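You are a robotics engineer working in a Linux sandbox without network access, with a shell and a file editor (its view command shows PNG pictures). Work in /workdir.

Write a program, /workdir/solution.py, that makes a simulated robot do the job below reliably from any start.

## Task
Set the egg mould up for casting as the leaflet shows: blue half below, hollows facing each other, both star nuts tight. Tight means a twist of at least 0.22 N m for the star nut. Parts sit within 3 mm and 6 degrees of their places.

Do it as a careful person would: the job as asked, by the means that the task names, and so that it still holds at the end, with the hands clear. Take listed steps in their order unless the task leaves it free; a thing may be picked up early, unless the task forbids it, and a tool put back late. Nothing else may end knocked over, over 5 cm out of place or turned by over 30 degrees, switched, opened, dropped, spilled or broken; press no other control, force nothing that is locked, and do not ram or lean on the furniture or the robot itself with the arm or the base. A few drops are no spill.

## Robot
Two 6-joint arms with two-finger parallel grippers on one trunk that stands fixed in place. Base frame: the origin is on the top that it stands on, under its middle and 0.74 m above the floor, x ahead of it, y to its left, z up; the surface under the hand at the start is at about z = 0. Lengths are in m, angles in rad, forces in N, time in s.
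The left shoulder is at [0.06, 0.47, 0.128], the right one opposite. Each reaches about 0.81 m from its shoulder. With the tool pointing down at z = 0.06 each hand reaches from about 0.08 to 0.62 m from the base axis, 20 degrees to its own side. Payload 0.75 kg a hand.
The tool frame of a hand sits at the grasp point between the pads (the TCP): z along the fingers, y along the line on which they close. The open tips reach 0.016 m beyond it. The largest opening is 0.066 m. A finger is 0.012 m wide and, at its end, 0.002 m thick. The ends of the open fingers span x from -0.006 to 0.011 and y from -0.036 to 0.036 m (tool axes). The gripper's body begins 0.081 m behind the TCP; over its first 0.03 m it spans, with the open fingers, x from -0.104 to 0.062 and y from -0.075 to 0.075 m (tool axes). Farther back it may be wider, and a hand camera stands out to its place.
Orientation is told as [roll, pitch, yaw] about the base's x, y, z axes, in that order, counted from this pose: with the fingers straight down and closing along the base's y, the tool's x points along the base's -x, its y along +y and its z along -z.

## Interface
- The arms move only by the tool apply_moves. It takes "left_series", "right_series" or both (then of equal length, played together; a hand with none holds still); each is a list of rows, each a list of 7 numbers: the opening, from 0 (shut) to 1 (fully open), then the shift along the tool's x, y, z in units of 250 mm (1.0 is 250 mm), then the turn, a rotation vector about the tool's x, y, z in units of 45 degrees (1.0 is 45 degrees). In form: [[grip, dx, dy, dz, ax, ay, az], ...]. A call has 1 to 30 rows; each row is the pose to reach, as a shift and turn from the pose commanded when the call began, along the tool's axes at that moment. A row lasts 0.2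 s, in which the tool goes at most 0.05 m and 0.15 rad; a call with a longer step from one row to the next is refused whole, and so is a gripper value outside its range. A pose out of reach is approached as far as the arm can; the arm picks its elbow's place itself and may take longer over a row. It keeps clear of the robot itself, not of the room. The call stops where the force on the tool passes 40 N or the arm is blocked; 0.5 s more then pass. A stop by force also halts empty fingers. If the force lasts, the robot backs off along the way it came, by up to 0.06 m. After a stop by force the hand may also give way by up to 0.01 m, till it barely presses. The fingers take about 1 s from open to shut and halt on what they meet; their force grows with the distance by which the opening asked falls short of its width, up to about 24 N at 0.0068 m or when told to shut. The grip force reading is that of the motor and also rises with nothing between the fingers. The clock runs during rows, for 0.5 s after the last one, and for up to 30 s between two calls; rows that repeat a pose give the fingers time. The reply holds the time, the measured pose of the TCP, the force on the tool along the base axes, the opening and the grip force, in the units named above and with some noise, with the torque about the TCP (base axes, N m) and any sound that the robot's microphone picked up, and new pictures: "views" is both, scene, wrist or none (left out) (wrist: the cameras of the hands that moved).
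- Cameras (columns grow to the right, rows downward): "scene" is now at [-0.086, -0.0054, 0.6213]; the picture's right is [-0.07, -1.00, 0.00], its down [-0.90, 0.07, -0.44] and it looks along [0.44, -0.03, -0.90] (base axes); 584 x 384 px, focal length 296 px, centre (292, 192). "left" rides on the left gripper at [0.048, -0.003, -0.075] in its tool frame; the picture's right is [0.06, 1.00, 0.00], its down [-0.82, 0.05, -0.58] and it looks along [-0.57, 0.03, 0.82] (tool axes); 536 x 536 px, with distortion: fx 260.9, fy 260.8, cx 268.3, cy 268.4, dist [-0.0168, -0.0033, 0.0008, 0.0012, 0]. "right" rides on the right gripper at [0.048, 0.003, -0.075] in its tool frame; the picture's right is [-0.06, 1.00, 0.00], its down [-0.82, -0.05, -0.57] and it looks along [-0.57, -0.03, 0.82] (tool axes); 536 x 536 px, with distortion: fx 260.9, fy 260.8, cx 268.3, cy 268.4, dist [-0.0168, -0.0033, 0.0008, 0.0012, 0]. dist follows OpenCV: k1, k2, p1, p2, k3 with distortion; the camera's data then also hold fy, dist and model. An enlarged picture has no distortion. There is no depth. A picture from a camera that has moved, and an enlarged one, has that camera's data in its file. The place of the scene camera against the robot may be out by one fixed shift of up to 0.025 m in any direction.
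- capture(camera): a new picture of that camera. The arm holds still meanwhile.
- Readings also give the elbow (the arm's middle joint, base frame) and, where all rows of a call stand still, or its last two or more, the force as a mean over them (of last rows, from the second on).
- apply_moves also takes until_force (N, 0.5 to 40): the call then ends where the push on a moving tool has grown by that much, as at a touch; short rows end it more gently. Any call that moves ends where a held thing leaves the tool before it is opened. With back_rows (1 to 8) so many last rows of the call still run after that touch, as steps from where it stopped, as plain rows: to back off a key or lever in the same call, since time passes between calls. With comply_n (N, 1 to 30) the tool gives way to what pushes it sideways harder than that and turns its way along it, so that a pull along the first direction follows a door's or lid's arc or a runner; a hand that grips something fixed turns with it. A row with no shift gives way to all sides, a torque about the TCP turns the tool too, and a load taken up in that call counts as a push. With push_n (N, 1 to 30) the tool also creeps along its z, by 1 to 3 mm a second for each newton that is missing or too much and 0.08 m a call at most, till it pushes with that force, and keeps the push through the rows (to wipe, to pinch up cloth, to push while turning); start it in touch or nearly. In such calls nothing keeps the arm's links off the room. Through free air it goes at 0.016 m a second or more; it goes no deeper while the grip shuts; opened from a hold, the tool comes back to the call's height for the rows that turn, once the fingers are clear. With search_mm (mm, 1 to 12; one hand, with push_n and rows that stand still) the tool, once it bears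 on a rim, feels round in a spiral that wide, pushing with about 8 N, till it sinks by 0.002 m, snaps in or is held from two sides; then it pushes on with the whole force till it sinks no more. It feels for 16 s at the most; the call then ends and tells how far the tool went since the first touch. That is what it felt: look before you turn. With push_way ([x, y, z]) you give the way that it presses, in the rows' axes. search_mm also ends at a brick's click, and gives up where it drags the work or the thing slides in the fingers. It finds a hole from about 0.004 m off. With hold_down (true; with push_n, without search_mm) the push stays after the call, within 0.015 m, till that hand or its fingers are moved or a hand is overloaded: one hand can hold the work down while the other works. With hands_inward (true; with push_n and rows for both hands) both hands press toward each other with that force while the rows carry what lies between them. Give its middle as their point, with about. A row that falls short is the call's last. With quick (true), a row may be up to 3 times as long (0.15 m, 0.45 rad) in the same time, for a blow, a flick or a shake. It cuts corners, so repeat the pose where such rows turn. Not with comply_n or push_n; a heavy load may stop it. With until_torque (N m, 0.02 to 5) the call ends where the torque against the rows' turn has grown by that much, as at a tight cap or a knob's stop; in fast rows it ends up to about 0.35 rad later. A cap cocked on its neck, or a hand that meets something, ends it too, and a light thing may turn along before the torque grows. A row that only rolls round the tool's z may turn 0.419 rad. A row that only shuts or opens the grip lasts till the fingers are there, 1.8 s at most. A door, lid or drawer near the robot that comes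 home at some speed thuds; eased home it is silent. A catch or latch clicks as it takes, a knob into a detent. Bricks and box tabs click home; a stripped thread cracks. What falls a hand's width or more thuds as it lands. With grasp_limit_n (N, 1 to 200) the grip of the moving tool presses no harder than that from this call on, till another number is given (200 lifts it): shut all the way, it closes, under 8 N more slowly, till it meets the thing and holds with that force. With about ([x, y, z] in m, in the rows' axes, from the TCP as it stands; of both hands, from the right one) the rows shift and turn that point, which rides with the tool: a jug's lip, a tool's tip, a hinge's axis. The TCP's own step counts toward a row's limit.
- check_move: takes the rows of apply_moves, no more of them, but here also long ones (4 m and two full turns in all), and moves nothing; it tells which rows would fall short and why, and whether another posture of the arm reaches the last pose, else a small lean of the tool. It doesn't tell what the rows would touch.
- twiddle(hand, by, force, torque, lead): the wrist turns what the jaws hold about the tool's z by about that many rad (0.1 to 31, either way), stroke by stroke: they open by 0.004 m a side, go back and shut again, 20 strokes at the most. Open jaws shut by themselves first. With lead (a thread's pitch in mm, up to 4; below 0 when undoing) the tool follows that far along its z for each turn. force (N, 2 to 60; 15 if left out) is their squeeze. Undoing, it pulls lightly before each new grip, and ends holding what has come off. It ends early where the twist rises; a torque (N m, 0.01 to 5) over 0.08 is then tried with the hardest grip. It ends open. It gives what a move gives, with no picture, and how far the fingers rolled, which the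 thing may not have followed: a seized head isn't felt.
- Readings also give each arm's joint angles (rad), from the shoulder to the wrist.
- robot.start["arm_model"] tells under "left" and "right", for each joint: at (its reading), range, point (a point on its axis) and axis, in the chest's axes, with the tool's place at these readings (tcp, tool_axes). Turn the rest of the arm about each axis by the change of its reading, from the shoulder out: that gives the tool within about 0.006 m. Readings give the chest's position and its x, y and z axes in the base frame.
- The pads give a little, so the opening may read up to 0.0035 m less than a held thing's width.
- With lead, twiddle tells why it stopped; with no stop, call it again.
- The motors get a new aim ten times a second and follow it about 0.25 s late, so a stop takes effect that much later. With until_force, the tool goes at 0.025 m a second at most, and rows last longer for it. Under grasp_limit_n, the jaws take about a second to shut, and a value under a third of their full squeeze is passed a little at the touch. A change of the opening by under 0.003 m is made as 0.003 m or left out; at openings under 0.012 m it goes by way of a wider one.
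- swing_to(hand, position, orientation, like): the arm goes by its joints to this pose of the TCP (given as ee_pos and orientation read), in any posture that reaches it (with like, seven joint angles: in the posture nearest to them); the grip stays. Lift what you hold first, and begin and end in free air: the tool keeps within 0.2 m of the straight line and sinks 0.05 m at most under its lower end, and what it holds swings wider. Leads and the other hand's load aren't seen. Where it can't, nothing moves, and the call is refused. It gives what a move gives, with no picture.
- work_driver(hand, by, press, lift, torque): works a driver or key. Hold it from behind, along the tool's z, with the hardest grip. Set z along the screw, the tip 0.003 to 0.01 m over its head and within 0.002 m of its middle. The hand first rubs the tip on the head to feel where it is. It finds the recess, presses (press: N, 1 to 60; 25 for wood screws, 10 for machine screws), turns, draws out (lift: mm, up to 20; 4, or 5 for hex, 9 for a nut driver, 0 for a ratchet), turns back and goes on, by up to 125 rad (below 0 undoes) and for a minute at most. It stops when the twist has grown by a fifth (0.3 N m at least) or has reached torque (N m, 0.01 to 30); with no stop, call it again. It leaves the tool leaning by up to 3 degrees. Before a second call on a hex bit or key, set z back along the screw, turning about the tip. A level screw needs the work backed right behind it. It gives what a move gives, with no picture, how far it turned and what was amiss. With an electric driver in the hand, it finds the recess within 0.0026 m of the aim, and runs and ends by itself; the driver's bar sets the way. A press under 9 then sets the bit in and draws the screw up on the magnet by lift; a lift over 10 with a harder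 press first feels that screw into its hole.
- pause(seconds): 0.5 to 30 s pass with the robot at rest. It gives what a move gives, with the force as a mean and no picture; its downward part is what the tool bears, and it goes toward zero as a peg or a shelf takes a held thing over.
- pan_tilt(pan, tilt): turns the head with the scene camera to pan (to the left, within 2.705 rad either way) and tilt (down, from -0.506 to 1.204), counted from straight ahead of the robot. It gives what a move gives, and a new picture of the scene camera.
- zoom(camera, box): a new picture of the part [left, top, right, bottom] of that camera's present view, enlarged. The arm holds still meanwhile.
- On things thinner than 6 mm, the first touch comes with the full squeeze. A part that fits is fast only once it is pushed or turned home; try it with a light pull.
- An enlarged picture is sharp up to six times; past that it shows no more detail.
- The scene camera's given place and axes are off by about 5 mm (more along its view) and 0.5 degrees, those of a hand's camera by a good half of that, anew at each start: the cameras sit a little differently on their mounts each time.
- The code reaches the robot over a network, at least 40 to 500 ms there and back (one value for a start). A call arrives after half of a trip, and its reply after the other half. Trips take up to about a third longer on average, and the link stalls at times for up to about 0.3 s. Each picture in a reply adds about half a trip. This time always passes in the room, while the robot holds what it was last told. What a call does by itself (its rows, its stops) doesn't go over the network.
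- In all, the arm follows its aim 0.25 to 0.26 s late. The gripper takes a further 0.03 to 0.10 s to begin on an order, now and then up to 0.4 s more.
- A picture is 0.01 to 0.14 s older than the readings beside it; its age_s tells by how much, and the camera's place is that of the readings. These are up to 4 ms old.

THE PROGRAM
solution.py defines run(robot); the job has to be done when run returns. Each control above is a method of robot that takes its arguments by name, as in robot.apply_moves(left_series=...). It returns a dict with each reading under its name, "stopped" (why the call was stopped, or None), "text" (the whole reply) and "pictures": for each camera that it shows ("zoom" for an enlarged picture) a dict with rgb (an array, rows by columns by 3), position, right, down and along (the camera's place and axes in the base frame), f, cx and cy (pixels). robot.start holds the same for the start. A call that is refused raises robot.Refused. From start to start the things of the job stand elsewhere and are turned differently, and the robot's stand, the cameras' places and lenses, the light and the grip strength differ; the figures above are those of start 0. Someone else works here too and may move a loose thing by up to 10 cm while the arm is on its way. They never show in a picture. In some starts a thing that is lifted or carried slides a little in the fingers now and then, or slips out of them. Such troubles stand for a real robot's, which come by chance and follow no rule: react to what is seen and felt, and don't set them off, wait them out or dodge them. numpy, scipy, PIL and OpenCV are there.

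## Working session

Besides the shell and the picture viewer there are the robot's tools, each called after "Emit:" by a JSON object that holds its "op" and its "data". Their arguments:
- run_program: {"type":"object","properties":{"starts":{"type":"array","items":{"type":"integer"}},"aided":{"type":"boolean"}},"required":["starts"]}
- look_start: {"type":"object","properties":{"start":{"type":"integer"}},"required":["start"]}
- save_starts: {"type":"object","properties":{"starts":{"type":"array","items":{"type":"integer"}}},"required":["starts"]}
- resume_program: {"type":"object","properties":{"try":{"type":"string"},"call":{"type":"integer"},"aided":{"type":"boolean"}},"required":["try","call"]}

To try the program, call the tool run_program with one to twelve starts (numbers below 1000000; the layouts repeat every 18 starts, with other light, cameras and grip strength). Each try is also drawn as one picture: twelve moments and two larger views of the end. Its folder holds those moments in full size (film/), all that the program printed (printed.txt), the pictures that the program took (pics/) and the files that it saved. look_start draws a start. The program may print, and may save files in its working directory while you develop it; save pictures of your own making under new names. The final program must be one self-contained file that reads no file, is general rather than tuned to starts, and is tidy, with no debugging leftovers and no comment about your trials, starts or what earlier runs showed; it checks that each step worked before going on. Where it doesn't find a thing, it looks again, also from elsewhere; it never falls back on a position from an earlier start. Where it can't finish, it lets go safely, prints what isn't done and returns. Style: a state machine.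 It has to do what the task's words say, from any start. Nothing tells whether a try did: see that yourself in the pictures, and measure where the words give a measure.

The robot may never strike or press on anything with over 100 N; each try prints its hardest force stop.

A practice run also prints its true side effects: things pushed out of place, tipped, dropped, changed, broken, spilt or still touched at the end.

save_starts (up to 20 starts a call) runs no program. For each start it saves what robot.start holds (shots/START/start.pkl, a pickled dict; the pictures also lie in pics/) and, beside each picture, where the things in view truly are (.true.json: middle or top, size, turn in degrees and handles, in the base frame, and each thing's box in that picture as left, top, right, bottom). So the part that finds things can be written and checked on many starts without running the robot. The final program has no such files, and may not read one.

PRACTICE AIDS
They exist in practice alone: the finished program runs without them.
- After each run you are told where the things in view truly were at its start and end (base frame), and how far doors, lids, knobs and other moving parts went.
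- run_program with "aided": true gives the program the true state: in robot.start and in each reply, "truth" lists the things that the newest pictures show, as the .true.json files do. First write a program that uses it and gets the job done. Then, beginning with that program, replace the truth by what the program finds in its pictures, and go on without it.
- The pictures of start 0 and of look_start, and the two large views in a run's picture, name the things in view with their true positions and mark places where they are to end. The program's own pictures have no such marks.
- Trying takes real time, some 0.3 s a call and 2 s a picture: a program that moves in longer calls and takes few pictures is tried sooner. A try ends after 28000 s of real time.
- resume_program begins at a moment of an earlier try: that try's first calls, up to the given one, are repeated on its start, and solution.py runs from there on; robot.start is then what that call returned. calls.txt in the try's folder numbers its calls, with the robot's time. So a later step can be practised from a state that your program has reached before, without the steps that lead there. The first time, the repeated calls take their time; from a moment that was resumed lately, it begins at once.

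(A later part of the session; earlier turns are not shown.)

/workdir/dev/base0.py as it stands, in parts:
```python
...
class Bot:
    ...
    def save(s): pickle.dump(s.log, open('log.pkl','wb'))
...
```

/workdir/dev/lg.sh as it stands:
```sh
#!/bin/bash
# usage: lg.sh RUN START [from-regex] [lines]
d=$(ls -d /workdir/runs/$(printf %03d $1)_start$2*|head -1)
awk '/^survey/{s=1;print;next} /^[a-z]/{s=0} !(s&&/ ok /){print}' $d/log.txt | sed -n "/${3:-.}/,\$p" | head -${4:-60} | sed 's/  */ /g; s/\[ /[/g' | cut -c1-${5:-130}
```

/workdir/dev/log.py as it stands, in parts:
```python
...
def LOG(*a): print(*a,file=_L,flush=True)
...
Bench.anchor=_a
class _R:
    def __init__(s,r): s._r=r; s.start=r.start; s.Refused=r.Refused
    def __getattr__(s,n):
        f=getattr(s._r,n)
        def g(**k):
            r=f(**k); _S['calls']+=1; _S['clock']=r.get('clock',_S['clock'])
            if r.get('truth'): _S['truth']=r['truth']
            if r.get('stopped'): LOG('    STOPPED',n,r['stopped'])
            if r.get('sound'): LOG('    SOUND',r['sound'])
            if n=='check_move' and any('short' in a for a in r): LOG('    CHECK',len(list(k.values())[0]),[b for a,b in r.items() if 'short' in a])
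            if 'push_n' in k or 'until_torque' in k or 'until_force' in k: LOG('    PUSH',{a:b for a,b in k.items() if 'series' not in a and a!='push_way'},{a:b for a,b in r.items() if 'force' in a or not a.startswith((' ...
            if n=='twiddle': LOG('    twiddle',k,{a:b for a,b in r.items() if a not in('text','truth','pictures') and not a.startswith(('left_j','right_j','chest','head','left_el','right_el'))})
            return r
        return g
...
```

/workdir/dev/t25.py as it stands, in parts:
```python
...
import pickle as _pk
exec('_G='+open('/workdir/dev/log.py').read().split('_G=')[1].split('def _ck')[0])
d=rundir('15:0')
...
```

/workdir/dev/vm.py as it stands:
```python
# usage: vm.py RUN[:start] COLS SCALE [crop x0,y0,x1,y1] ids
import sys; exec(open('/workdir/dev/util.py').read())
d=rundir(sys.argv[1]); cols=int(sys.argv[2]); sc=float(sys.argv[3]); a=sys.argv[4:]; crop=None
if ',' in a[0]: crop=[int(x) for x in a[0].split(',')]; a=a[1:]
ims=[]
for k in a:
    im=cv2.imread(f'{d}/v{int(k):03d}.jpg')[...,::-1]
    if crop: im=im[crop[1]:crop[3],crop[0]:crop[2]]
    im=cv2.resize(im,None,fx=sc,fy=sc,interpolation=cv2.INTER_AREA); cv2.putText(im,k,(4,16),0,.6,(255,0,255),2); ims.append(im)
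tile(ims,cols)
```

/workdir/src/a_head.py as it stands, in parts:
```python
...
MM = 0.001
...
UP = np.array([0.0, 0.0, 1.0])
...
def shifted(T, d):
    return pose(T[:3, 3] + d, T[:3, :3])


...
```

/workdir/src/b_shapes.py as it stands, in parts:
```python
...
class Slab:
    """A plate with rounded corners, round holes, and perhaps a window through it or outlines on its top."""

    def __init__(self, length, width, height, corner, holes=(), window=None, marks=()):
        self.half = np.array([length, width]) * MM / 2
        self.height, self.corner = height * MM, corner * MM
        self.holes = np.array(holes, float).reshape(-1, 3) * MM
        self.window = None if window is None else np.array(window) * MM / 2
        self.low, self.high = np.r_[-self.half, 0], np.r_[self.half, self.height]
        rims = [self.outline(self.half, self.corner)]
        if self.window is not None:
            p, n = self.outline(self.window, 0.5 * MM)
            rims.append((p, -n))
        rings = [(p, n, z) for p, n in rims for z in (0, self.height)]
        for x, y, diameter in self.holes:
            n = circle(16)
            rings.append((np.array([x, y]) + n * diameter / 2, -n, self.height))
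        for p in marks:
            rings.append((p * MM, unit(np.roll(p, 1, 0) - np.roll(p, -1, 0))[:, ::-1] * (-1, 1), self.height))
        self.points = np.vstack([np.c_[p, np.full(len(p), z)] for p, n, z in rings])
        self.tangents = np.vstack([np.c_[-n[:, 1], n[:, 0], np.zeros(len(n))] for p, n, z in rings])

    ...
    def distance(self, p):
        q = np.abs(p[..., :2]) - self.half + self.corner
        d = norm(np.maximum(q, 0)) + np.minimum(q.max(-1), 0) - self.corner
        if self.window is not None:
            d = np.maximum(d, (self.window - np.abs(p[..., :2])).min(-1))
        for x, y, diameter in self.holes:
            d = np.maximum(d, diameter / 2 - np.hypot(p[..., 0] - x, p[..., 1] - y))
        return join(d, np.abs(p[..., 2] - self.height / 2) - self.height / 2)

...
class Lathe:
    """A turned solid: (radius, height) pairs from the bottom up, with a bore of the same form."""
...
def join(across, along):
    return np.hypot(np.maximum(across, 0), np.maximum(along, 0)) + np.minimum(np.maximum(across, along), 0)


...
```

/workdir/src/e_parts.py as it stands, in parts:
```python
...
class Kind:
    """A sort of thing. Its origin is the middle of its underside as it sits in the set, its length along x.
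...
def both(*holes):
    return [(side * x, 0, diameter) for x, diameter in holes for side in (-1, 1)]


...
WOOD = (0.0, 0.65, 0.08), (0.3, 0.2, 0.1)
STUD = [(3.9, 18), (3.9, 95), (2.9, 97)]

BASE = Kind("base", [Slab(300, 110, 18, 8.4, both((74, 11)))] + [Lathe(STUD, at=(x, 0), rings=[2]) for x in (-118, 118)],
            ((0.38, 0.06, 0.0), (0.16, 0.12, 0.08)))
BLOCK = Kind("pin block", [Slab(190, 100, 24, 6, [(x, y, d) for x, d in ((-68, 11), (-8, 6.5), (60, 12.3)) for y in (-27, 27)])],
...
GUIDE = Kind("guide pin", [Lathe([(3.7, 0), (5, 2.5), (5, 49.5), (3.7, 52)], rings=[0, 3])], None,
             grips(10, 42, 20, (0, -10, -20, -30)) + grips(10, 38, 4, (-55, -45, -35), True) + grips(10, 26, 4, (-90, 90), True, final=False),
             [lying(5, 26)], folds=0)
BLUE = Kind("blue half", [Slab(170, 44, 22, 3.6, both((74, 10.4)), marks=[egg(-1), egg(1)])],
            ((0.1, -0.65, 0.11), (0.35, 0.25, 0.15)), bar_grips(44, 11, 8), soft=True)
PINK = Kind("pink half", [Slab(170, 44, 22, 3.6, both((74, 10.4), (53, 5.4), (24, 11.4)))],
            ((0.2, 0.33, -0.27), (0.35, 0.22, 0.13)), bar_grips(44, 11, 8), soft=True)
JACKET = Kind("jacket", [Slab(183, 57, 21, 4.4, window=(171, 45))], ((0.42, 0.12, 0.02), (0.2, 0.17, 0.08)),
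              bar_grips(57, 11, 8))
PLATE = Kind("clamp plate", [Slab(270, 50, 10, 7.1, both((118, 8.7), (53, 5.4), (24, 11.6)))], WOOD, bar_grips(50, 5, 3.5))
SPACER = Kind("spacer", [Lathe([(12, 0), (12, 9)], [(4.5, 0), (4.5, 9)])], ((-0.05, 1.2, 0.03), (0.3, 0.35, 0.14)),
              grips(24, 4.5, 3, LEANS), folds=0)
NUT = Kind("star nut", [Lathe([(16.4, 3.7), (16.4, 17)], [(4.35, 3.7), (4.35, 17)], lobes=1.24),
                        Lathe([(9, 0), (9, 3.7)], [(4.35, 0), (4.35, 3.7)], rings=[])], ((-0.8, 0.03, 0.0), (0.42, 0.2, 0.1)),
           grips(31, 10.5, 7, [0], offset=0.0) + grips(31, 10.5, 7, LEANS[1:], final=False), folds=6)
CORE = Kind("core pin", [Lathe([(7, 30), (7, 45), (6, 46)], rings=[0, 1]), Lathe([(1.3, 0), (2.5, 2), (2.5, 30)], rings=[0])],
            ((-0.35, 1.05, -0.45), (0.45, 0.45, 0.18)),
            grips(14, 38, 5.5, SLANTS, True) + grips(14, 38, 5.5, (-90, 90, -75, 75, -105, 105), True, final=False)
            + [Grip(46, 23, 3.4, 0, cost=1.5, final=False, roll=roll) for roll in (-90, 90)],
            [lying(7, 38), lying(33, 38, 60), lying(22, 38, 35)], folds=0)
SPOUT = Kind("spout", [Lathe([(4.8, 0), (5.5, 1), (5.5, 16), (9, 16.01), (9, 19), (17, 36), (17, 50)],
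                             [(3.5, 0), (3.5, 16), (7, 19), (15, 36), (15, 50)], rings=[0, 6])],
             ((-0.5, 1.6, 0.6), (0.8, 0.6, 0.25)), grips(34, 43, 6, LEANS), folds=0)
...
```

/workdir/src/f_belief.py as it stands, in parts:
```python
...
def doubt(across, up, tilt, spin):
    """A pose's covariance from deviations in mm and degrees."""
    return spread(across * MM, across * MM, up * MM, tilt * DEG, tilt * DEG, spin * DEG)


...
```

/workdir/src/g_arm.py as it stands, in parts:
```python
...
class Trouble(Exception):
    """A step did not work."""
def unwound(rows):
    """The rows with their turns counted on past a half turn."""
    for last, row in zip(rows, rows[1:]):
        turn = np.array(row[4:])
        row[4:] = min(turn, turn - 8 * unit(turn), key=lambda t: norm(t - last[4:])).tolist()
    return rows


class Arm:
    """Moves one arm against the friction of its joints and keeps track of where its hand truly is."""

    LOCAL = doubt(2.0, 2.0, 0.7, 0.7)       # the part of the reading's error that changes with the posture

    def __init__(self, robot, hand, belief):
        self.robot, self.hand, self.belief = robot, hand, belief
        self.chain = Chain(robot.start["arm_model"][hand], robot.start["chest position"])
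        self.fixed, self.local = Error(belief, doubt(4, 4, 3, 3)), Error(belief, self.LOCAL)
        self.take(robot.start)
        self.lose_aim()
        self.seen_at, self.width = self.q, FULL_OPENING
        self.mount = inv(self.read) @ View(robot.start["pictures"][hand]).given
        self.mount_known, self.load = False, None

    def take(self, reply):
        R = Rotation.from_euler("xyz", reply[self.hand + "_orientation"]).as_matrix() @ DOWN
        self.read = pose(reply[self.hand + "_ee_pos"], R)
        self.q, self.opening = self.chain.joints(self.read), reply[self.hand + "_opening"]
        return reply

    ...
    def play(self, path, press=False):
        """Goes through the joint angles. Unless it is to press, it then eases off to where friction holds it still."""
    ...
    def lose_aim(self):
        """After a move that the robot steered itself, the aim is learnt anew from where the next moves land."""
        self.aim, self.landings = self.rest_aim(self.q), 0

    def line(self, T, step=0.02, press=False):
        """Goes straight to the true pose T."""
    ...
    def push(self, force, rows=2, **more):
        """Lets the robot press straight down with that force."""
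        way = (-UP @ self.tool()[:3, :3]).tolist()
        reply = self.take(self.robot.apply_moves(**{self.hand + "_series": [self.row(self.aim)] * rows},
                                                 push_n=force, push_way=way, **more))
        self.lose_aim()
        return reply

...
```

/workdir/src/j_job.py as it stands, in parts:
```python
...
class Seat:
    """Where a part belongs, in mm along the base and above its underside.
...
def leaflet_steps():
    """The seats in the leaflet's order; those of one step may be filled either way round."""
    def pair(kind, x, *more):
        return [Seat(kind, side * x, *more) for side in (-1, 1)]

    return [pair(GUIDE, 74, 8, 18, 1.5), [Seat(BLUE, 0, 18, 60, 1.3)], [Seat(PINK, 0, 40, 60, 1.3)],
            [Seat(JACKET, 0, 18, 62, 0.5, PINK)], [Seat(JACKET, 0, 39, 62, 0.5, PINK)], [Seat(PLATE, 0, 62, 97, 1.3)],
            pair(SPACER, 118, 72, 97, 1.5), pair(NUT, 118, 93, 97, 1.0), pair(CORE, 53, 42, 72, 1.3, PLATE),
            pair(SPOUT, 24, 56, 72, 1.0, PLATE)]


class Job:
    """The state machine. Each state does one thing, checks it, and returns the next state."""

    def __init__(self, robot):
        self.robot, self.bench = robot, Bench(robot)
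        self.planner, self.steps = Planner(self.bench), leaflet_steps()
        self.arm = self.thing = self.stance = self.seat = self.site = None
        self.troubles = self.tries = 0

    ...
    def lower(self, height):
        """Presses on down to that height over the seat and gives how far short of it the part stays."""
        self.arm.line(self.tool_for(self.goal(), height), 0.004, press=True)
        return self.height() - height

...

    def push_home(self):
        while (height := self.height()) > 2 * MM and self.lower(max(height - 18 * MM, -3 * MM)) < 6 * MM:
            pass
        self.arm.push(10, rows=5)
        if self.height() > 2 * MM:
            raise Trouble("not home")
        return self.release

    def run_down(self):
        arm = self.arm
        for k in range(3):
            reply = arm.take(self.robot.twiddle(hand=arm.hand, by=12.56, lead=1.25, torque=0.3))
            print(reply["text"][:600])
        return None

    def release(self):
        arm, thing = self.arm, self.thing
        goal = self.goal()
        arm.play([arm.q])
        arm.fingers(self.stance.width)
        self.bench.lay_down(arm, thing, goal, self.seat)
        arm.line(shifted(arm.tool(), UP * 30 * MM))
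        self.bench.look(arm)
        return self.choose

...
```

View /workdir/tmp/a.png

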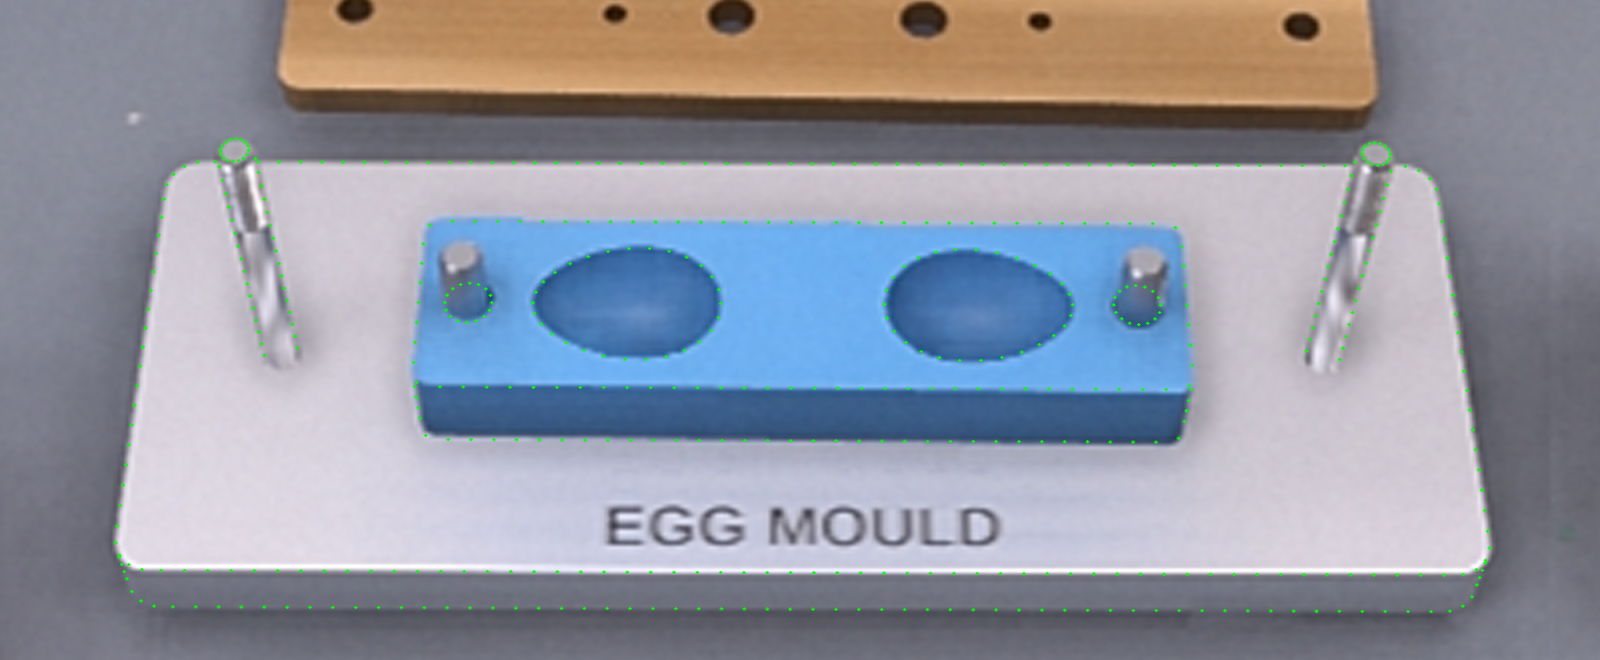

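```bash
cd /workdir && python3 - <<'EOF'
def sub(f,a,b,n=1):
    s=open(f).read(); assert a in s,(f,a); open(f,'w').write(s.replace(a,b) if n==0 else s.replace(a,b,n))
sub('src/b_shapes.py',"window=None, marks=()):","window=None, marks=(), feet=0.0):")
sub('src/b_shapes.py',"self.low, self.high = np.r_[-self.half, 0], np.r_[self.half, self.height]","self.low, self.high = np.r_[-self.half, feet * MM], np.r_[self.half, self.height]")
sub('src/b_shapes.py',"for p, n in rims for z in (0, self.height)]","for p, n in rims for z in (self.low[2], self.height)]")
sub('src/b_shapes.py',"return join(d, np.abs(p[..., 2] - self.height / 2) - self.height / 2)","return join(d, np.maximum(self.low[2] - p[..., 2], p[..., 2] - self.height))")
sub('src/e_parts.py',"STUD = [(3.9, 18), (3.9, 95), (2.9, 97)]","STUD = [(3.85, 20), (3.85, 96), (2.9, 98)]")
sub('src/e_parts.py','''BASE = Kind("base", [Slab(300, 110, 18, 8.4, both((74, 11)))] + [Lathe(STUD, at=(x, 0), rings=[2]) for x in (-118, 118)],
''','''BASE = Kind("base", [Slab(300, 110, 20, 8.4, both((74, 11)), feet=2.4)]
            + [Lathe(STUD, at=(x, 0), rings=[2]) for x in (-118, 118)],
''')
s=open('src/j_job.py').read()
a=s.index("    return [pair(GUIDE"); b=s.index("class Job:")
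s=s[:a]+'''    return [pair(GUIDE, 74, 8, 20, 1.5), [Seat(BLUE, 0, 20, 60, 1.3)], [Seat(PINK, 0, 42, 60, 1.3)],
            [Seat(JACKET, 0, 20, 64, 0.9, PINK)], [Seat(JACKET, 0, 41, 64, 0.9, PINK)], [Seat(PLATE, 0, 64, 98, 1.3)],
            pair(SPACER, 118, 74, 98, 1.5), pair(NUT, 118, 83, 98, 1.2), pair(CORE, 53, 44, 74, 1.3, PLATE),
            pair(SPOUT, 24, 58, 74, 1.0, PLATE)]


'''+s[b:]
a=s.index("    def push_home(self):"); b=s.index("    def release(self):")
s=s[:a]+'''    def push_home(self):
        for height in np.linspace(self.height(), -7 * MM, int(self.height() / (20 * MM)) + 2)[1:]:
            if self.lower(height) > 5 * MM and height > 0:
                self.arm.push(12, rows=10)
        if self.height() > 2.5 * MM:
            raise Trouble("not home")
        return self.release

    def run_down(self):
        arm = self.arm
        arm.play([arm.q])
        for k in range(6):
            reply = arm.take(self.robot.twiddle(hand=arm.hand, by=25, lead=1.25, torque=0.3))
            self.height()
            if reply["stopped"]:
                break
        arm.lose_aim()
        return self.release

'''+s[b:]
open('src/j_job.py','w').write(s)
sub('src/g_arm.py','''        self.lose_aim()
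        return reply
''','''        self.lose_aim()
        self.aim = shifted(self.aim, -UP * force / self.STIFFNESS)
        return reply
''')
sub('src/g_arm.py','''    LOCAL = doubt(2.0, 2.0, 0.7, 0.7)       # the part of the reading's error that changes with the posture
''','''    LOCAL = doubt(2.0, 2.0, 0.7, 0.7)       # the part of the reading's error that changes with the posture
    STIFFNESS = 850.0                       # N/m, up and down
''')
sub('dev/log.py',"""LOG('    PUSH',{a:b for a,b in k.items() if 'series' not in a and a!='push_way'},{a:b for a,b in r.items() if 'force' in a or not a.startswith(('left_','right_','chest','head','text','truth','pictures','clock'))})""","""LOG('    PUSH',{a:b for a,b in k.items() if 'series' not in a and a!='push_way'},_brief(r,'left' if 'left_series' in k else 'right'))""")
s=open('dev/log.py').read()
a=s.index("            if n=='twiddle':"); b=s.index("            return r\n        return g")
s=s[:a]+"            if n=='twiddle': LOG('    twiddle',k,_brief(r,k['hand']))\n"+s[b:]
s=s.replace("class _R:","""def _brief(r,h):
    return {a.replace(h,''):b for a,b in r.items() if b is not None and not a.startswith(({'left':'right','right':'left'}[h],'chest','head','text','truth','pictures','clock')) and not any(w in a for w in ('joint','elbow','mean','grip_f','orient','ee_pos'))}
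class _R:""",1)
open('dev/log.py','w').write(s)
EOF
dev/mk.sh dev/log.py; python3 dev/t15.py 3 2>&1 | tail -2
cat > dev/sm.sh <<'EOF'
#!/bin/bash
# short log: sm.sh RUN START [from] [lines] [width]
/workdir/dev/lg.sh $1 $2 "${3:-^approach}" 2000 ${5:-250} | grep -v " ok s\| NO s\|anchor True" | grep -v "^ line.*\]$" | grep -v "^grasp\|^carry\|^align\|fingers\|^push_home\|^release\|^insert" | sed 's/^ line.*left/ left/' | awk '/^ left/{printf "%s",$0;next}{print}' | head -${4:-60}
EOF
chmod +x dev/sm.sh
```

```text
1676 solution.py
3 15.5s scale 0.9993 rms 0.3 leaf [0.516 0.026] -87 blu87 pin91 bas85 lea61 pin85 cla90 jac82 jac79 gui68 gui64 spo82 spo74 spa82 spa81 sta80 sta76 cor67 cor60
```

Emit:
{"op": "run_program", "data": {"starts": [0,12,3]}}

```text
start 0: the program ran to its end; ended at 998 s after 456 calls; force stops 0; side effects: none; picture: runs/016_start0/film.png
truly, at the start (base frame, m): lower mould half middle [0.22, 0.339, 0.011], turned -154.0 degrees; upper mould half middle [0.284, 0.201, 0.011], turned 14.0 degrees; clamp plate middle [0.43, -0.019, 0.005], turned -91.0 degrees; guide pin middle [0.281, -0.234, 0.03], turned -90.0 degrees; mould jacket middle [0.489, 0.295, 0.011], turned 0.0 degrees; spacer middle [0.171, -0.001, 0.005], turned -167.0 degrees; core pin middle [0.203, -0.063, 0.007], turned 72.0 degrees; pouring spout middle [0.183, -0.176, 0.025], turned -179.0 degrees; guide pin middle [0.335, -0.234, 0.03], turned -90.0 degrees; mould jacket middle [0.446, -0.356, 0.011], turned 90.0 degrees; spacer middle [0.091, -0.03, 0.005], turned 174.0 degrees; core pin middle [0.173, -0.281, 0.007], turned -112.0 degrees; pouring spout middle [0.371, -0.455, 0.025], turned 31.0 degrees; star nut middle [0.187, 0.117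, 0.009], turned 19.0 degrees; star nut middle [0.091, -0.156, 0.009], turned -68.0 degrees; mould base middle [0.323, -0.012, 0.049], turned -90.0 degrees
truly, at the end (base frame, m): upper mould half middle [0.32, -0.012, 0.053], turned -92.0 degrees; clamp plate middle [0.32, -0.013, 0.079], turned -91.0 degrees; mould jacket middle [0.32, -0.012, 0.052], turned -92.0 degrees; spacer middle [0.317, 0.104, 0.103], turned 136.0 degrees; core pin middle [0.203, -0.063, 0.007], turned 72.0 degrees; pouring spout middle [0.183, -0.176, 0.025], turned -179.0 degrees; mould jacket middle [0.321, -0.011, 0.031], turned 88.0 degrees; spacer middle [0.317, -0.131, 0.074], turned 158.0 degrees; core pin middle [0.318, -0.066, 0.071], turned 104.0 degrees; star nut middle [0.104, 0.208, 0.009], turned 173.0 degrees; star nut middle [0.316, -0.131, 0.088], turned -114.0 degrees; mould base middle [0.32, -0.013, 0.049], turned -92.0 degrees; pin block middle [0.307, -0.303, 0.012], turned -90.0 degrees; short clock hand middle [0.273, 0.602, 0.005], turned -90.0 degrees; long clock hand middle [0.371, 0.623, 0.005], turned -90.0 degrees; leaflet middle [0.589, -0.035, 0.133], turned -89.0 degrees
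approach: the core pin is not where it was
approach: the core pin is not where it was
approach: the core pin is not where it was
approach: the core pin is not where it was

start 12: the program ran to its end; ended at 359 s after 216 calls; force stops 0; side effects: em jacket0 is still touched; picture: runs/016_start12/film.png
truly, at the start (base frame, m): lower mould half middle [0.091, 0.14, 0.011], turned -96.0 degrees; upper mould half middle [0.307, 0.224, 0.011], turned -101.0 degrees; clamp plate middle [0.444, -0.19, 0.005], turned -88.0 degrees; guide pin middle [0.287, -0.337, 0.03], turned -91.0 degrees; mould jacket middle [0.462, 0.258, 0.011], turned -173.0 degrees; spacer middle [0.114, -0.083, 0.005], turned 41.0 degrees; core pin middle [0.071, -0.344, 0.007], turned -99.0 degrees; pouring spout middle [0.188, -0.22, 0.025], turned 175.0 degrees; guide pin middle [0.341, -0.338, 0.03], turned -91.0 degrees; mould jacket middle [0.499, -0.487, 0.011], turned -126.0 degrees; spacer middle [0.172, -0.031, 0.005], turned -53.0 degrees; core pin middle [0.211, -0.317, 0.007], turned -39.0 degrees; pouring spout middle [0.478, -0.257, 0.025], turned 87.0 degrees; star nut middle [0.56, 0.135, 0.009], turned 31.0 degrees; star nut middle [0.191, 0.046, 0.009], turned 88.0 degrees; long clock hand middle [0.371, 0.523, 0.005], turned -90.0 degrees
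truly, at the end (base frame, m): lower mould half middle [0.324, -0.112, 0.031], turned -90.0 degrees; upper mould half middle [0.324, -0.111, 0.053], turned 91.0 degrees; clamp plate middle [0.444, -0.19, 0.005], turned -88.0 degrees; guide pin middle [0.324, -0.186, 0.034], turned -61.0 degrees; mould jacket middle [0.325, -0.119, 0.062], turned 91.0 degrees; spacer middle [0.114, -0.083, 0.005], turned 41.0 degrees; core pin middle [0.071, -0.344, 0.007], turned -99.0 degrees; pouring spout middle [0.188, -0.22, 0.025], turned 175.0 degrees; guide pin middle [0.323, -0.038, 0.034], turned -180.0 degrees; mould jacket middle [0.325, -0.111, 0.031], turned -90.0 degrees; spacer middle [0.172, -0.031, 0.005], turned -53.0 degrees; core pin middle [0.211, -0.317, 0.007], turned -39.0 degrees; pouring spout middle [0.478, -0.257, 0.025], turned 87.0 degrees; star nut middle [0.191, 0.046, 0.009], turned 88.0 degrees; mould base middle [0.323, -0.112, 0.049], turned -90.0 degrees; leaflet middle [0.628, -0.13, 0.133], turned -88.0 degrees
push_home: not home

start 3: the program ran to its end; ended at 1124 s after 429 calls; force stops 0; side effects: em core1 is still touched; picture: runs/016_start3/film.png
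truly, at the start (base frame, m): lower mould half middle [0.304, 0.245, 0.011], turned -68.0 degrees; upper mould half middle [0.113, 0.194, 0.011], turned -3.0 degrees; clamp plate middle [0.432, 0.014, 0.005], turned -85.0 degrees; guide pin middle [0.281, -0.234, 0.03], turned -90.0 degrees; mould jacket middle [0.519, 0.351, 0.011], turned -126.0 degrees; spacer middle [0.084, -0.211, 0.005], turned 105.0 degrees; core pin middle [0.258, -0.442, 0.007], turned -134.0 degrees; pouring spout middle [0.24, -0.33, 0.025], turned -13.0 degrees; guide pin middle [0.335, -0.234, 0.03], turned -90.0 degrees; mould jacket middle [0.562, -0.286, 0.011], turned -179.0 degrees; spacer middle [0.194, -0.201, 0.005], turned -168.0 degrees; core pin middle [0.042, -0.278, 0.007], turned -57.0 degrees; pouring spout middle [0.503, -0.415, 0.025], turned -39.0 degrees; star nut middle [0.343, 0.418, 0.009], turned 138.0 degrees; star nut middle [0.138, -0.155, 0.009], turned -99.0 degrees; mould base middle [0.323, -0.012, 0.049], turned -90.0 degrees
truly, at the end (base frame, m): upper mould half middle [0.321, -0.011, 0.053], turned 92.0 degrees; clamp plate middle [0.32, -0.01, 0.079], turned -88.0 degrees; mould jacket middle [0.321, -0.01, 0.052], turned -88.0 degrees; spacer middle [0.475, -0.105, 0.005], turned 43.0 degrees; core pin middle [0.258, -0.442, 0.007], turned -134.0 degrees; pouring spout middle [0.24, -0.33, 0.025], turned -13.0 degrees; mould jacket middle [0.321, -0.009, 0.031], turned -88.0 degrees; spacer middle [0.316, 0.108, 0.074], turned 70.0 degrees; core pin middle [0.319, 0.04, 0.119], turned 114.0 degrees; pouring spout middle [0.503, -0.415, 0.025], turned -39.0 degrees; star nut middle [0.316, 0.108, 0.088], turned 70.0 degrees; star nut middle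 [0.326, -0.101, 0.103], turned 175.0 degrees; mould base middle [0.32, -0.01, 0.049], turned -88.0 degrees; leaflet middle [0.592, 0.022, 0.133], turned -87.0 degrees; short clock hand middle [0.273, 0.602, 0.005], turned -90.0 degrees; long clock hand middle [0.371, 0.623, 0.005], turned -90.0 degrees
grasp: the fingers did not close on the clamp plate
align: the base is not in sight
```

```bash
cd /workdir && dev/sm.sh 16 0 '^approach.*plate' 60 330; python3 -c "
from PIL import Image
a=Image.open('runs/016_start0/film.png'); b=Image.open('runs/016_start3/film.png')
w,h=a.size
c=Image.new('RGB',(w,int(h*0.8)))
c.paste(a.crop((0,int(h*0.6),w,h)),(0,0)); c.paste(b.crop((0,int(h*0.6),w,h)),(0,int(h*0.4))); c.save('tmp/a.png')"; ls runs/016_start0/*.jpg | tail -1
```

```text
approach #207 t325 right clamp plate seat lean 10 [428.9 -16.7 5.1]
 left [-0.7 0.3 -0.4][0.0 0.1 0.0] press height 26.5
 left [-0.1 0.6 -0.4][0.2 0.1 0.1] press height 10.6
 left [-0.3 0.5 -7.2][-0.3 0.2 0.1] press height 0.8
approach #239 t372 right spacer seat lean 0 [88.3 -27.0 4.5]
 left [0.5 0.0 0.3][-0.1 0.2 -0.0] press height 15.7
 left [-0.5 -0.4 -4.1][-0.5 0.1 0.0] press height -2.9
approach #264 t409 left spacer seat lean 0 [168.4 1.5 4.6]
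 left [0.6 0.0 0.8][-0.3 -0.3 0.1] press height 15.2
 left [-0.4 1.2 -4.4][0.1 -0.0 0.3] press height -2.6
approach #293 t452 right star nut seat lean 0 [87.9 -153.6 8.6]
 left [1.1 -0.1 -0.9][-0.2 0.0 0.1] press height 7.9
run_down #319 t498
 height -2.7
 height -9.1
 height -7.2
 STOPPED twiddle the twist at the wrist rose to the torque asked for
 height -9.4
 anchor False 10 [0.0 0.0 0.0][0.0 0.0 0.0]
approach #328 t769 left star nut seat lean 0 [184.3 120.0 8.5]
 left [-1.2 1.0 -12.8][0.8 0.8 -0.1] press height 19.8
run_down #366 t822
 STOPPED twiddle the grip shut on nothing
 height 16.8
 anchor False 9 [0.0 0.0 0.0][0.0 0.0 0.0]
approach #372 t866 right core pin seat lean 45 [170.3 -276.7 6.9]
 left [0.5 -0.2 -0.9][-0.0 0.1 0.1] press height 22.9
 left [0.7 -0.9 -2.0][-0.2 -0.1 -0.2] press height 9.9
 left [0.4 -1.8 -3.1][-0.2 0.0 -0.4] press height -3.9
approach #413 t930 right core pin relay lean 0 [199.9 -59.8 7.1]
 anchor False 12 [0.0 0.0 0.0][0.0 0.0 0.0]
 EXC Trouble('the core pin is not where it was')
recover #417 t941
survey #419 t944
approach #427 t950 right core pin relay lean 0 [200.2 -59.3 7.0]
 anchor False 12 [0.0 0.0 0.0][0.0 0.0 0.0]
 EXC Trouble('the core pin is not where it was')
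recover #430 t960
survey #432 t963
approach #440 t968 right core pin relay lean 0 [200.1 -59.3 7.0]
 anchor False 12 [0.0 0.0 0.0][0.0 0.0 0.0]
 EXC Trouble('the core pin is not where it was')
recover #443 t978
survey #445 t982
approach #453 t987 right core pin relay lean 0 [200.0 -59.4 7.0]
 anchor False 12 [0.0 0.0 0.0][0.0 0.0 0.0]
 EXC Trouble('the core pin is not where it was')
end 456 997.6
runs/016_start0/v113.jpg
```

```bash
cd /workdir && grep -n "^[a-z]\|twiddle" runs/016_start0/log.txt | sed -n '/run_down #319/,/#372/p' | cut -c1-420; awk '/^approach.*plate/{p=1} p&&/^[a-z]/{st=$1" "$2} p&&match($0,/ v[0-9]+ /){v=substr($0,RSTART+1,RLENGTH-2); if(v!=l){if(st!=ls)printf "\n%s:",st; printf " %s",v; l=v; ls=st}}' runs/016_start0/log.txt | grep -v "^grasp\|^approach" | head -24 | tr '\n' ';'
```

```text
595:run_down #319 t498
596:    twiddle {'hand': 'right', 'by': 25, 'lead': 1.25, 'torque': 0.3} {'_contact_force': [1.5, 0.5, -0.2], '_moment': [0.05, -0.09, 0.0], '_opening': 0.0492, 'fingers rolled': 16.93, 'strokes': 6}
598:    twiddle {'hand': 'right', 'by': 25, 'lead': 1.25, 'torque': 0.3} {'_contact_force': [-0.8, -0.2, -1.2], '_moment': [0.11, -0.1, -0.02], '_opening': 0.0488, 'fingers rolled': 15.708, 'strokes': 6}
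600:    twiddle {'hand': 'right', 'by': 25, 'lead': 1.25, 'torque': 0.3} {'_contact_force': [1.7, 1.4, -0.1], '_moment': [-0.1, 0.06, 0.01], '_opening': 0.0655, 'fingers rolled': 15.027, 'strokes': 7}
602:    STOPPED twiddle the twist at the wrist rose to the torque asked for
603:    twiddle {'hand': 'right', 'by': 25, 'lead': 1.25, 'torque': 0.3} {'stopped': 'the twist at the wrist rose to the torque asked for', '_contact_force': [-0.1, 0.6, 0.1], '_moment': [0.03, -0.06, 0.01], '_opening': 0.0659, 'fingers rolled': 4.957, 'strokes': 4}
605:release #324 t764
609:approach #328 t769 left star nut seat lean 0 [184.3 120.0   8.5]
613:grasp #332 t777
624:carry_over #339 t786
625:align #341 t790
674:insert #365 t820
677:run_down #366 t822
678:    STOPPED twiddle the grip shut on nothing
679:    twiddle {'hand': 'left', 'by': 25, 'lead': 1.25, 'torque': 0.3} {'stopped': 'the grip shut on nothing', '_contact_force': [0.1, -0.2, 1.2], '_moment': [0.08, 0.01, -0.01], '_opening': 0.0215, 'fingers rolled': 4.59, 'strokes': 3}
681:release #368 t862
685:approach #372 t866 right core pin seat lean 45 [ 170.3 -276.7    6.9]
;align #222: v58 v59 v60;release #235: v61;align #252: v66 v67 v68;release #260: v69;align #280: v74 v75 v76;release #289: v77;align #310: v82 v83 v84 v85;align #341: v91 v92 v93 v94 v95;align #388: v101 v102 v103 v104 v105;release #409: v106;survey #419: v108;survey #432: v110;survey #445: v112;
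```

```bash
cd /workdir && python3 dev/vm.py 16:0 4 0.45 60 61 68 69 76 77 85 86 95 96 105 106
```

```text
(no output)
```

View /workdir/tmp/a.png

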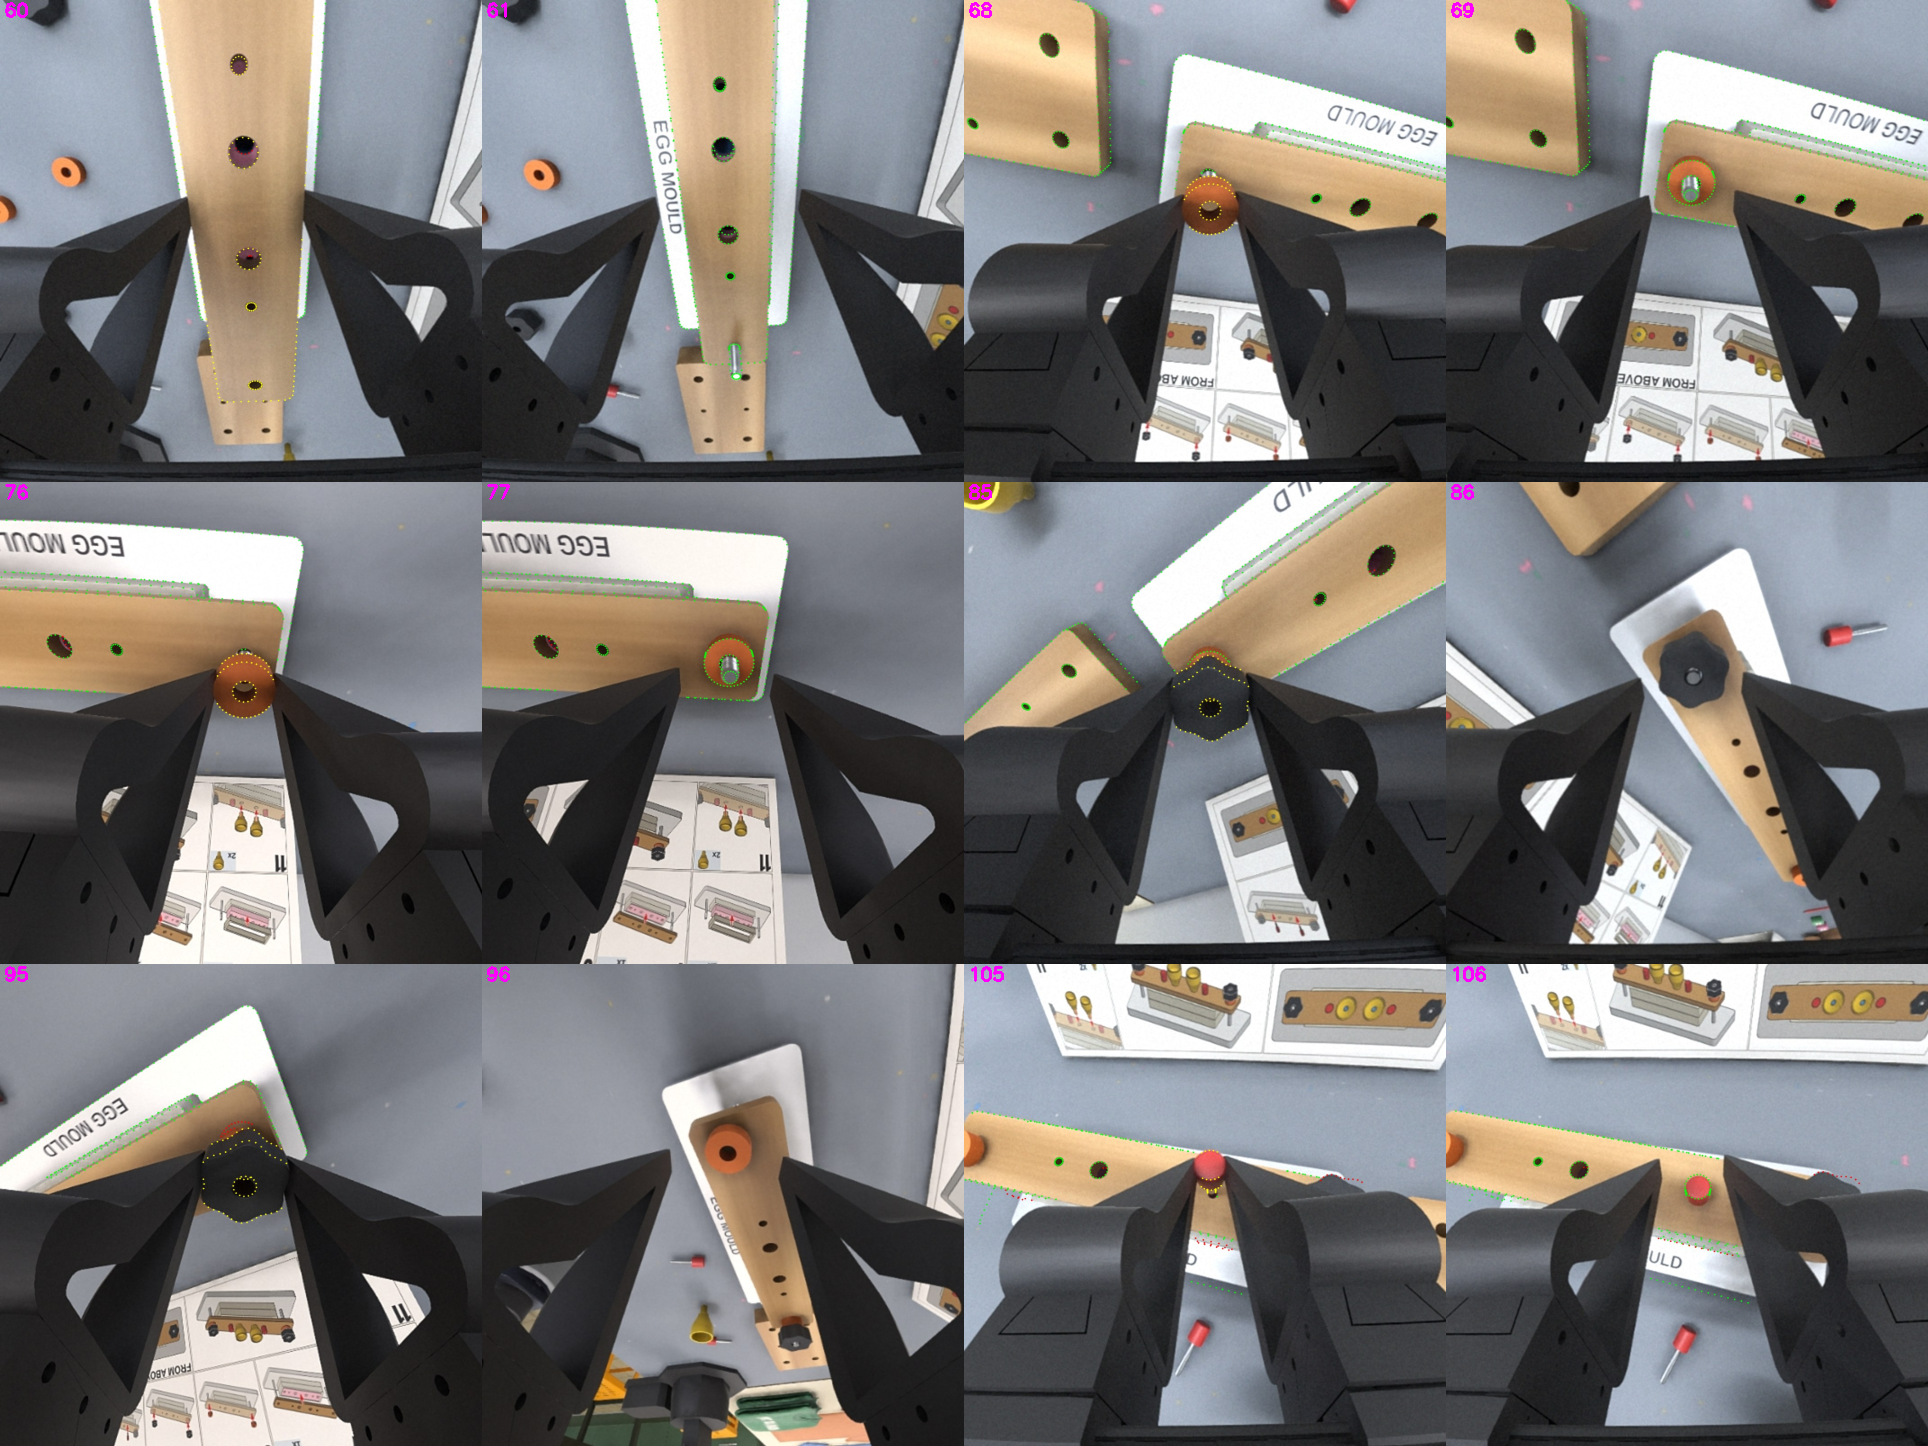

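```bash
cd /workdir && grep -n "^approach" runs/016_start12/log.txt | tail -1; dev/lg.sh 16 12 '^approach #1[789].*jacket' 200 200 | tail -42; dev/lg.sh 16 3 '^approach.*plate' 24 200
```

```text
305:approach #176 t284 left jacket seat lean 30 [464.0 258.8  10.5]
 line [-0.1 -2.1 1.0][-0.2 0.0 -0.1] left [-0.3 -1.3 -0.1][-0.1 0.0 -0.1]
 line [-0.3 -1.3 -0.1][-0.1 0.0 -0.1] left [-0.5 -0.9 -1.7][-0.1 0.1 0.2]
 line [-0.5 -0.9 -1.7][-0.1 0.1 0.2] left [-0.2 -0.3 2.2][-0.2 -0.2 0.1]
 v52 base ok s0.89 n51 u0.8 [0.0 -0.6 -0.2][-0.1 0.0 -0.1]
 v52 clamp plate ok s0.94 n148 u0.3 [0.0 -0.1 -0.1][-0.0 0.0 -0.1]
 v52 held jacket ok s0.59 n228 u2.3 [-1.2 0.3 0.6][-0.3 -0.1 -0.1]
 v52 pink half ok s0.64 n106 u1.3 [0.1 0.0 0.8][0.2 0.1 -0.0]
 v52 guide pin ok s0.92 n21 u0.7 [0.1 0.1 -0.5][0.0 -0.0 0.0]
 v52 guide pin ok s0.91 n20 u0.5 [0.1 -0.1 -0.3][-0.0 -0.0 -0.0]
 line [0.0 -0.9 1.4][-0.2 -0.4 0.0] left [0.2 -0.9 0.1][-0.3 -0.2 -0.1]
 line [0.2 -0.9 0.1][-0.3 -0.2 -0.1] left [-0.5 0.1 -0.7][-0.0 0.1 -0.1]
 line [-0.5 0.1 -0.7][-0.0 0.1 -0.1] left [-0.6 0.1 -0.2][0.1 0.1 -0.2]
 line [-0.6 0.1 -0.2][0.1 0.1 -0.2] left [-0.6 0.5 0.1][0.2 0.1 -0.1]
 v53 base ok s0.94 n79 u0.6 [0.1 -0.1 -0.4][-0.0 -0.1 -0.0]
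 v53 clamp plate ok s0.92 n150 u0.4 [-0.1 -0.0 0.3][-0.1 -0.0 -0.0]
 v53 held jacket ok s0.48 n228 u1.6 [-0.4 -0.2 0.3][0.3 0.1 0.2]
 v53 pink half ok s0.68 n142 u1.3 [-0.1 0.0 0.7][0.2 0.1 0.0]
 v53 guide pin ok s0.90 n22 u0.4 [-0.0 0.0 -0.3][0.0 -0.0 -0.0]
 v53 guide pin ok s0.89 n21 u0.3 [0.0 -0.0 -0.2][-0.0 -0.0 -0.0]
 line [-0.6 0.3 0.1][0.3 0.2 -0.1] left [0.0 0.2 0.6][0.0 0.2 -0.2]
 v54 base ok s0.89 n51 u1.2 [0.6 -0.7 -0.0][-0.1 -0.1 0.1]
 v54 clamp plate ok s0.93 n150 u1.2 [0.2 -0.5 0.8][-0.1 -0.1 -0.0]
 v54 held jacket ok s0.46 n228 u1.1 [-0.3 0.2 0.2][-0.2 0.1 -0.1]
 v54 pink half ok s0.66 n127 u1.2 [-0.1 -0.2 0.8][0.0 0.0 0.0]
 v54 guide pin ok s0.89 n23 u0.6 [0.2 0.0 -0.4][0.0 -0.0 0.0]
 v54 guide pin ok s0.89 n20 u0.7 [0.1 -0.2 -0.3][-0.0 -0.0 -0.0]
 line [0.5 -0.5 1.0][-0.1 -0.1 -0.1] left [0.1 0.6 0.6][-0.1 -0.1 0.2]
 line [0.1 0.6 0.6][-0.1 -0.1 0.2] left [-0.3 0.3 1.0][0.0 -0.0 0.1]
 line [-0.3 0.3 1.0][0.0 -0.0 0.1] left [0.1 -0.4 0.9][-0.2 -0.1 -0.1]
 line [0.1 -0.4 0.9][-0.2 -0.1 -0.1] left [-0.7 0.4 -2.1][0.3 0.3 -0.2]
insert #213 t352
 line [-0.7 0.4 -14.1][0.3 0.3 -0.2] left [-0.3 0.8 -8.1][0.6 0.3 0.1] press
 height 24.1
 STOPPED apply_moves stopped in row 2 (left hand): it sank and bears again, or is held from two sides; the commanded pose is now the measured one
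 PUSH {'push_n': 10, 'search_mm': 4} {'stopped': 'stopped in row 2 (left hand): it sank and bears again, or is held from two sides; the commanded pose is now the measured one', '_contact_force': [-0.1
 height 14.0
push_home #215 t357
 line [0.2 2.7 -19.3][1.0 0.3 -0.8] left [0.2 2.5 -19.0][0.9 0.1 -0.8] press
 height 13.6
 EXC Trouble('not home')
recover #216 t359
end 216 358.6
approach #190 t308 left clamp plate seat lean 20 [431.4 10.5 5.0]
 v53 base ok s0.96 n94 u0.6 [0.3 -0.1 0.1][-0.0 -0.2 -0.0]
 v53 clamp plate ok s0.95 n182 u0.5 [0.4 0.1 0.1][-0.1 0.1 -0.1]
 v53 jacket ok s0.98 n28 u3.2 [1.9 -0.2 0.5][0.1 -0.9 0.1]
 v53 jacket NO s0.74 n35 u6.0 [2.4 -0.2 1.0][-0.2 -2.4 0.2]
grasp #193 t312
 line [-0.7 0.5 -22.7][0.0 -0.1 -0.2] left [0.8 -0.3 -1.7][-0.1 0.0 -0.1]
 anchor False 7 [0.0 0.0 0.0][0.0 0.0 0.0]
 line [0.8 -0.3 -25.7][-0.1 0.0 -0.1] left [-0.6 0.3 -7.4][0.3 0.5 0.1]
 anchor False 7 [0.0 0.0 0.0][0.0 0.0 0.0]
 line [-0.6 0.3 -7.4][0.3 0.5 0.1] left [-1.9 2.3 -7.2][0.8 0.6 0.3]
 line [-1.9 2.3 -7.2][0.8 0.6 0.3] left [-1.5 1.8 -7.2][0.7 0.6 0.1]
 fingers 0 -> 0.0 moved [-1.5 -1.9 0.6][-0.3 0.0 -0.0]
 EXC Trouble('the fingers did not close on the clamp plate')
recover #200 t323
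 fingers 64 -> 63.8 moved [0.0 1.4 -0.3][0.4 0.3 0.0]
 line [0.0 0.0 45.0][0.0 0.0 0.0] left [0.5 -0.5 5.1][-0.2 -0.2 0.1]
survey #202 t327
approach #210 t333 left clamp plate seat lean 10 [446.5 102.3 5.0]
 v57 base ok s1.00 n37 u0.4 [-0.0 -0.0 0.0][0.1 -0.0 0.1]
 v57 clamp plate ok s0.94 n176 u0.6 [-0.2 -0.5 -0.5][-0.2 0.0 0.0]
grasp #213 t342
 line [0.5 1.1 -19.6][-0.4 -0.0 0.4] left [0.9 -0.2 -0.9][-0.2 -0.2 0.0]
 v58 base ok s1.00 n30 u0.2 [0.0 0.0 -0.0][0.0 0.0 0.0]
```

```bash
cd /workdir && dev/lg.sh 16 12 '^approach #176' 32 200 | grep -v "^ line"; python3 dev/vm.py 16:12 3 0.6 49 50 54
```

```text
approach #176 t284 left jacket seat lean 30 [464.0 258.8 10.5]
 v46 jacket ok s0.77 n262 u0.2 [-0.0 -0.1 0.1][-0.0 0.1 0.0]
grasp #180 t297
 v47 jacket ok s0.73 n262 u0.2 [-0.1 0.1 0.0][0.0 0.0 -0.0]
 v48 jacket ok s0.67 n231 u1.3 [0.5 0.1 0.4][0.1 -0.3 -0.0]
 fingers 0 -> 56.5 moved [-0.5 0.4 0.0][0.2 0.1 -0.1]
 v49 held jacket ok s0.68 n225 u0.6 [-0.1 0.1 -0.7][-0.5 0.5 -0.0]
carry_over #188 t308
align #191 t320
 anchor True 7 [0.7 0.1 3.1][0.1 0.2 0.1]
 v50 base ok s0.79 n40 u0.7 [-0.4 -0.7 -0.4][0.1 0.1 -0.1]
 v50 clamp plate ok s0.96 n157 u0.6 [0.3 0.5 0.1][-0.0 -0.0 0.1]
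 v50 held jacket ok s0.45 n225 u1.6 [-0.1 -0.0 1.9][0.2 -0.7 -0.1]
 v50 jacket ok s0.68 n42 u3.7 [1.0 -0.2 0.3][0.1 0.2 0.8]
 v50 pink half ok s0.78 n178 u2.3 [-0.8 1.1 0.1][-0.0 -0.1 -0.2]
 v50 guide pin ok s0.86 n24 u1.4 [-0.3 0.5 -0.7][-0.0 -0.1 -0.0]
 v50 guide pin ok s0.76 n24 u0.6 [-0.2 0.3 0.1][-0.1 0.0 0.0]
 v51 base ok s0.89 n59 u1.2 [-0.6 -0.3 -0.3][0.2 -0.0 -0.1]
 v51 clamp plate ok s0.94 n153 u0.6 [-0.1 0.2 0.4][-0.1 -0.1 -0.0]
 v51 held jacket ok s0.49 n227 u1.0 [-0.5 0.1 0.4][0.2 0.2 -0.0]
 v51 jacket ok s0.93 n25 u1.7 [-0.3 -0.4 1.0][-0.1 -0.0 -0.2]
 v51 pink half ok s0.76 n178 u1.0 [-0.1 0.4 0.2][0.2 0.0 0.0]
 v51 guide pin ok s0.91 n20 u1.1 [0.2 0.3 -0.7][0.0 -0.1 -0.0]
 v51 guide pin ok s0.92 n21 u0.6 [0.2 -0.1 -0.4][-0.1 -0.0 -0.0]
```

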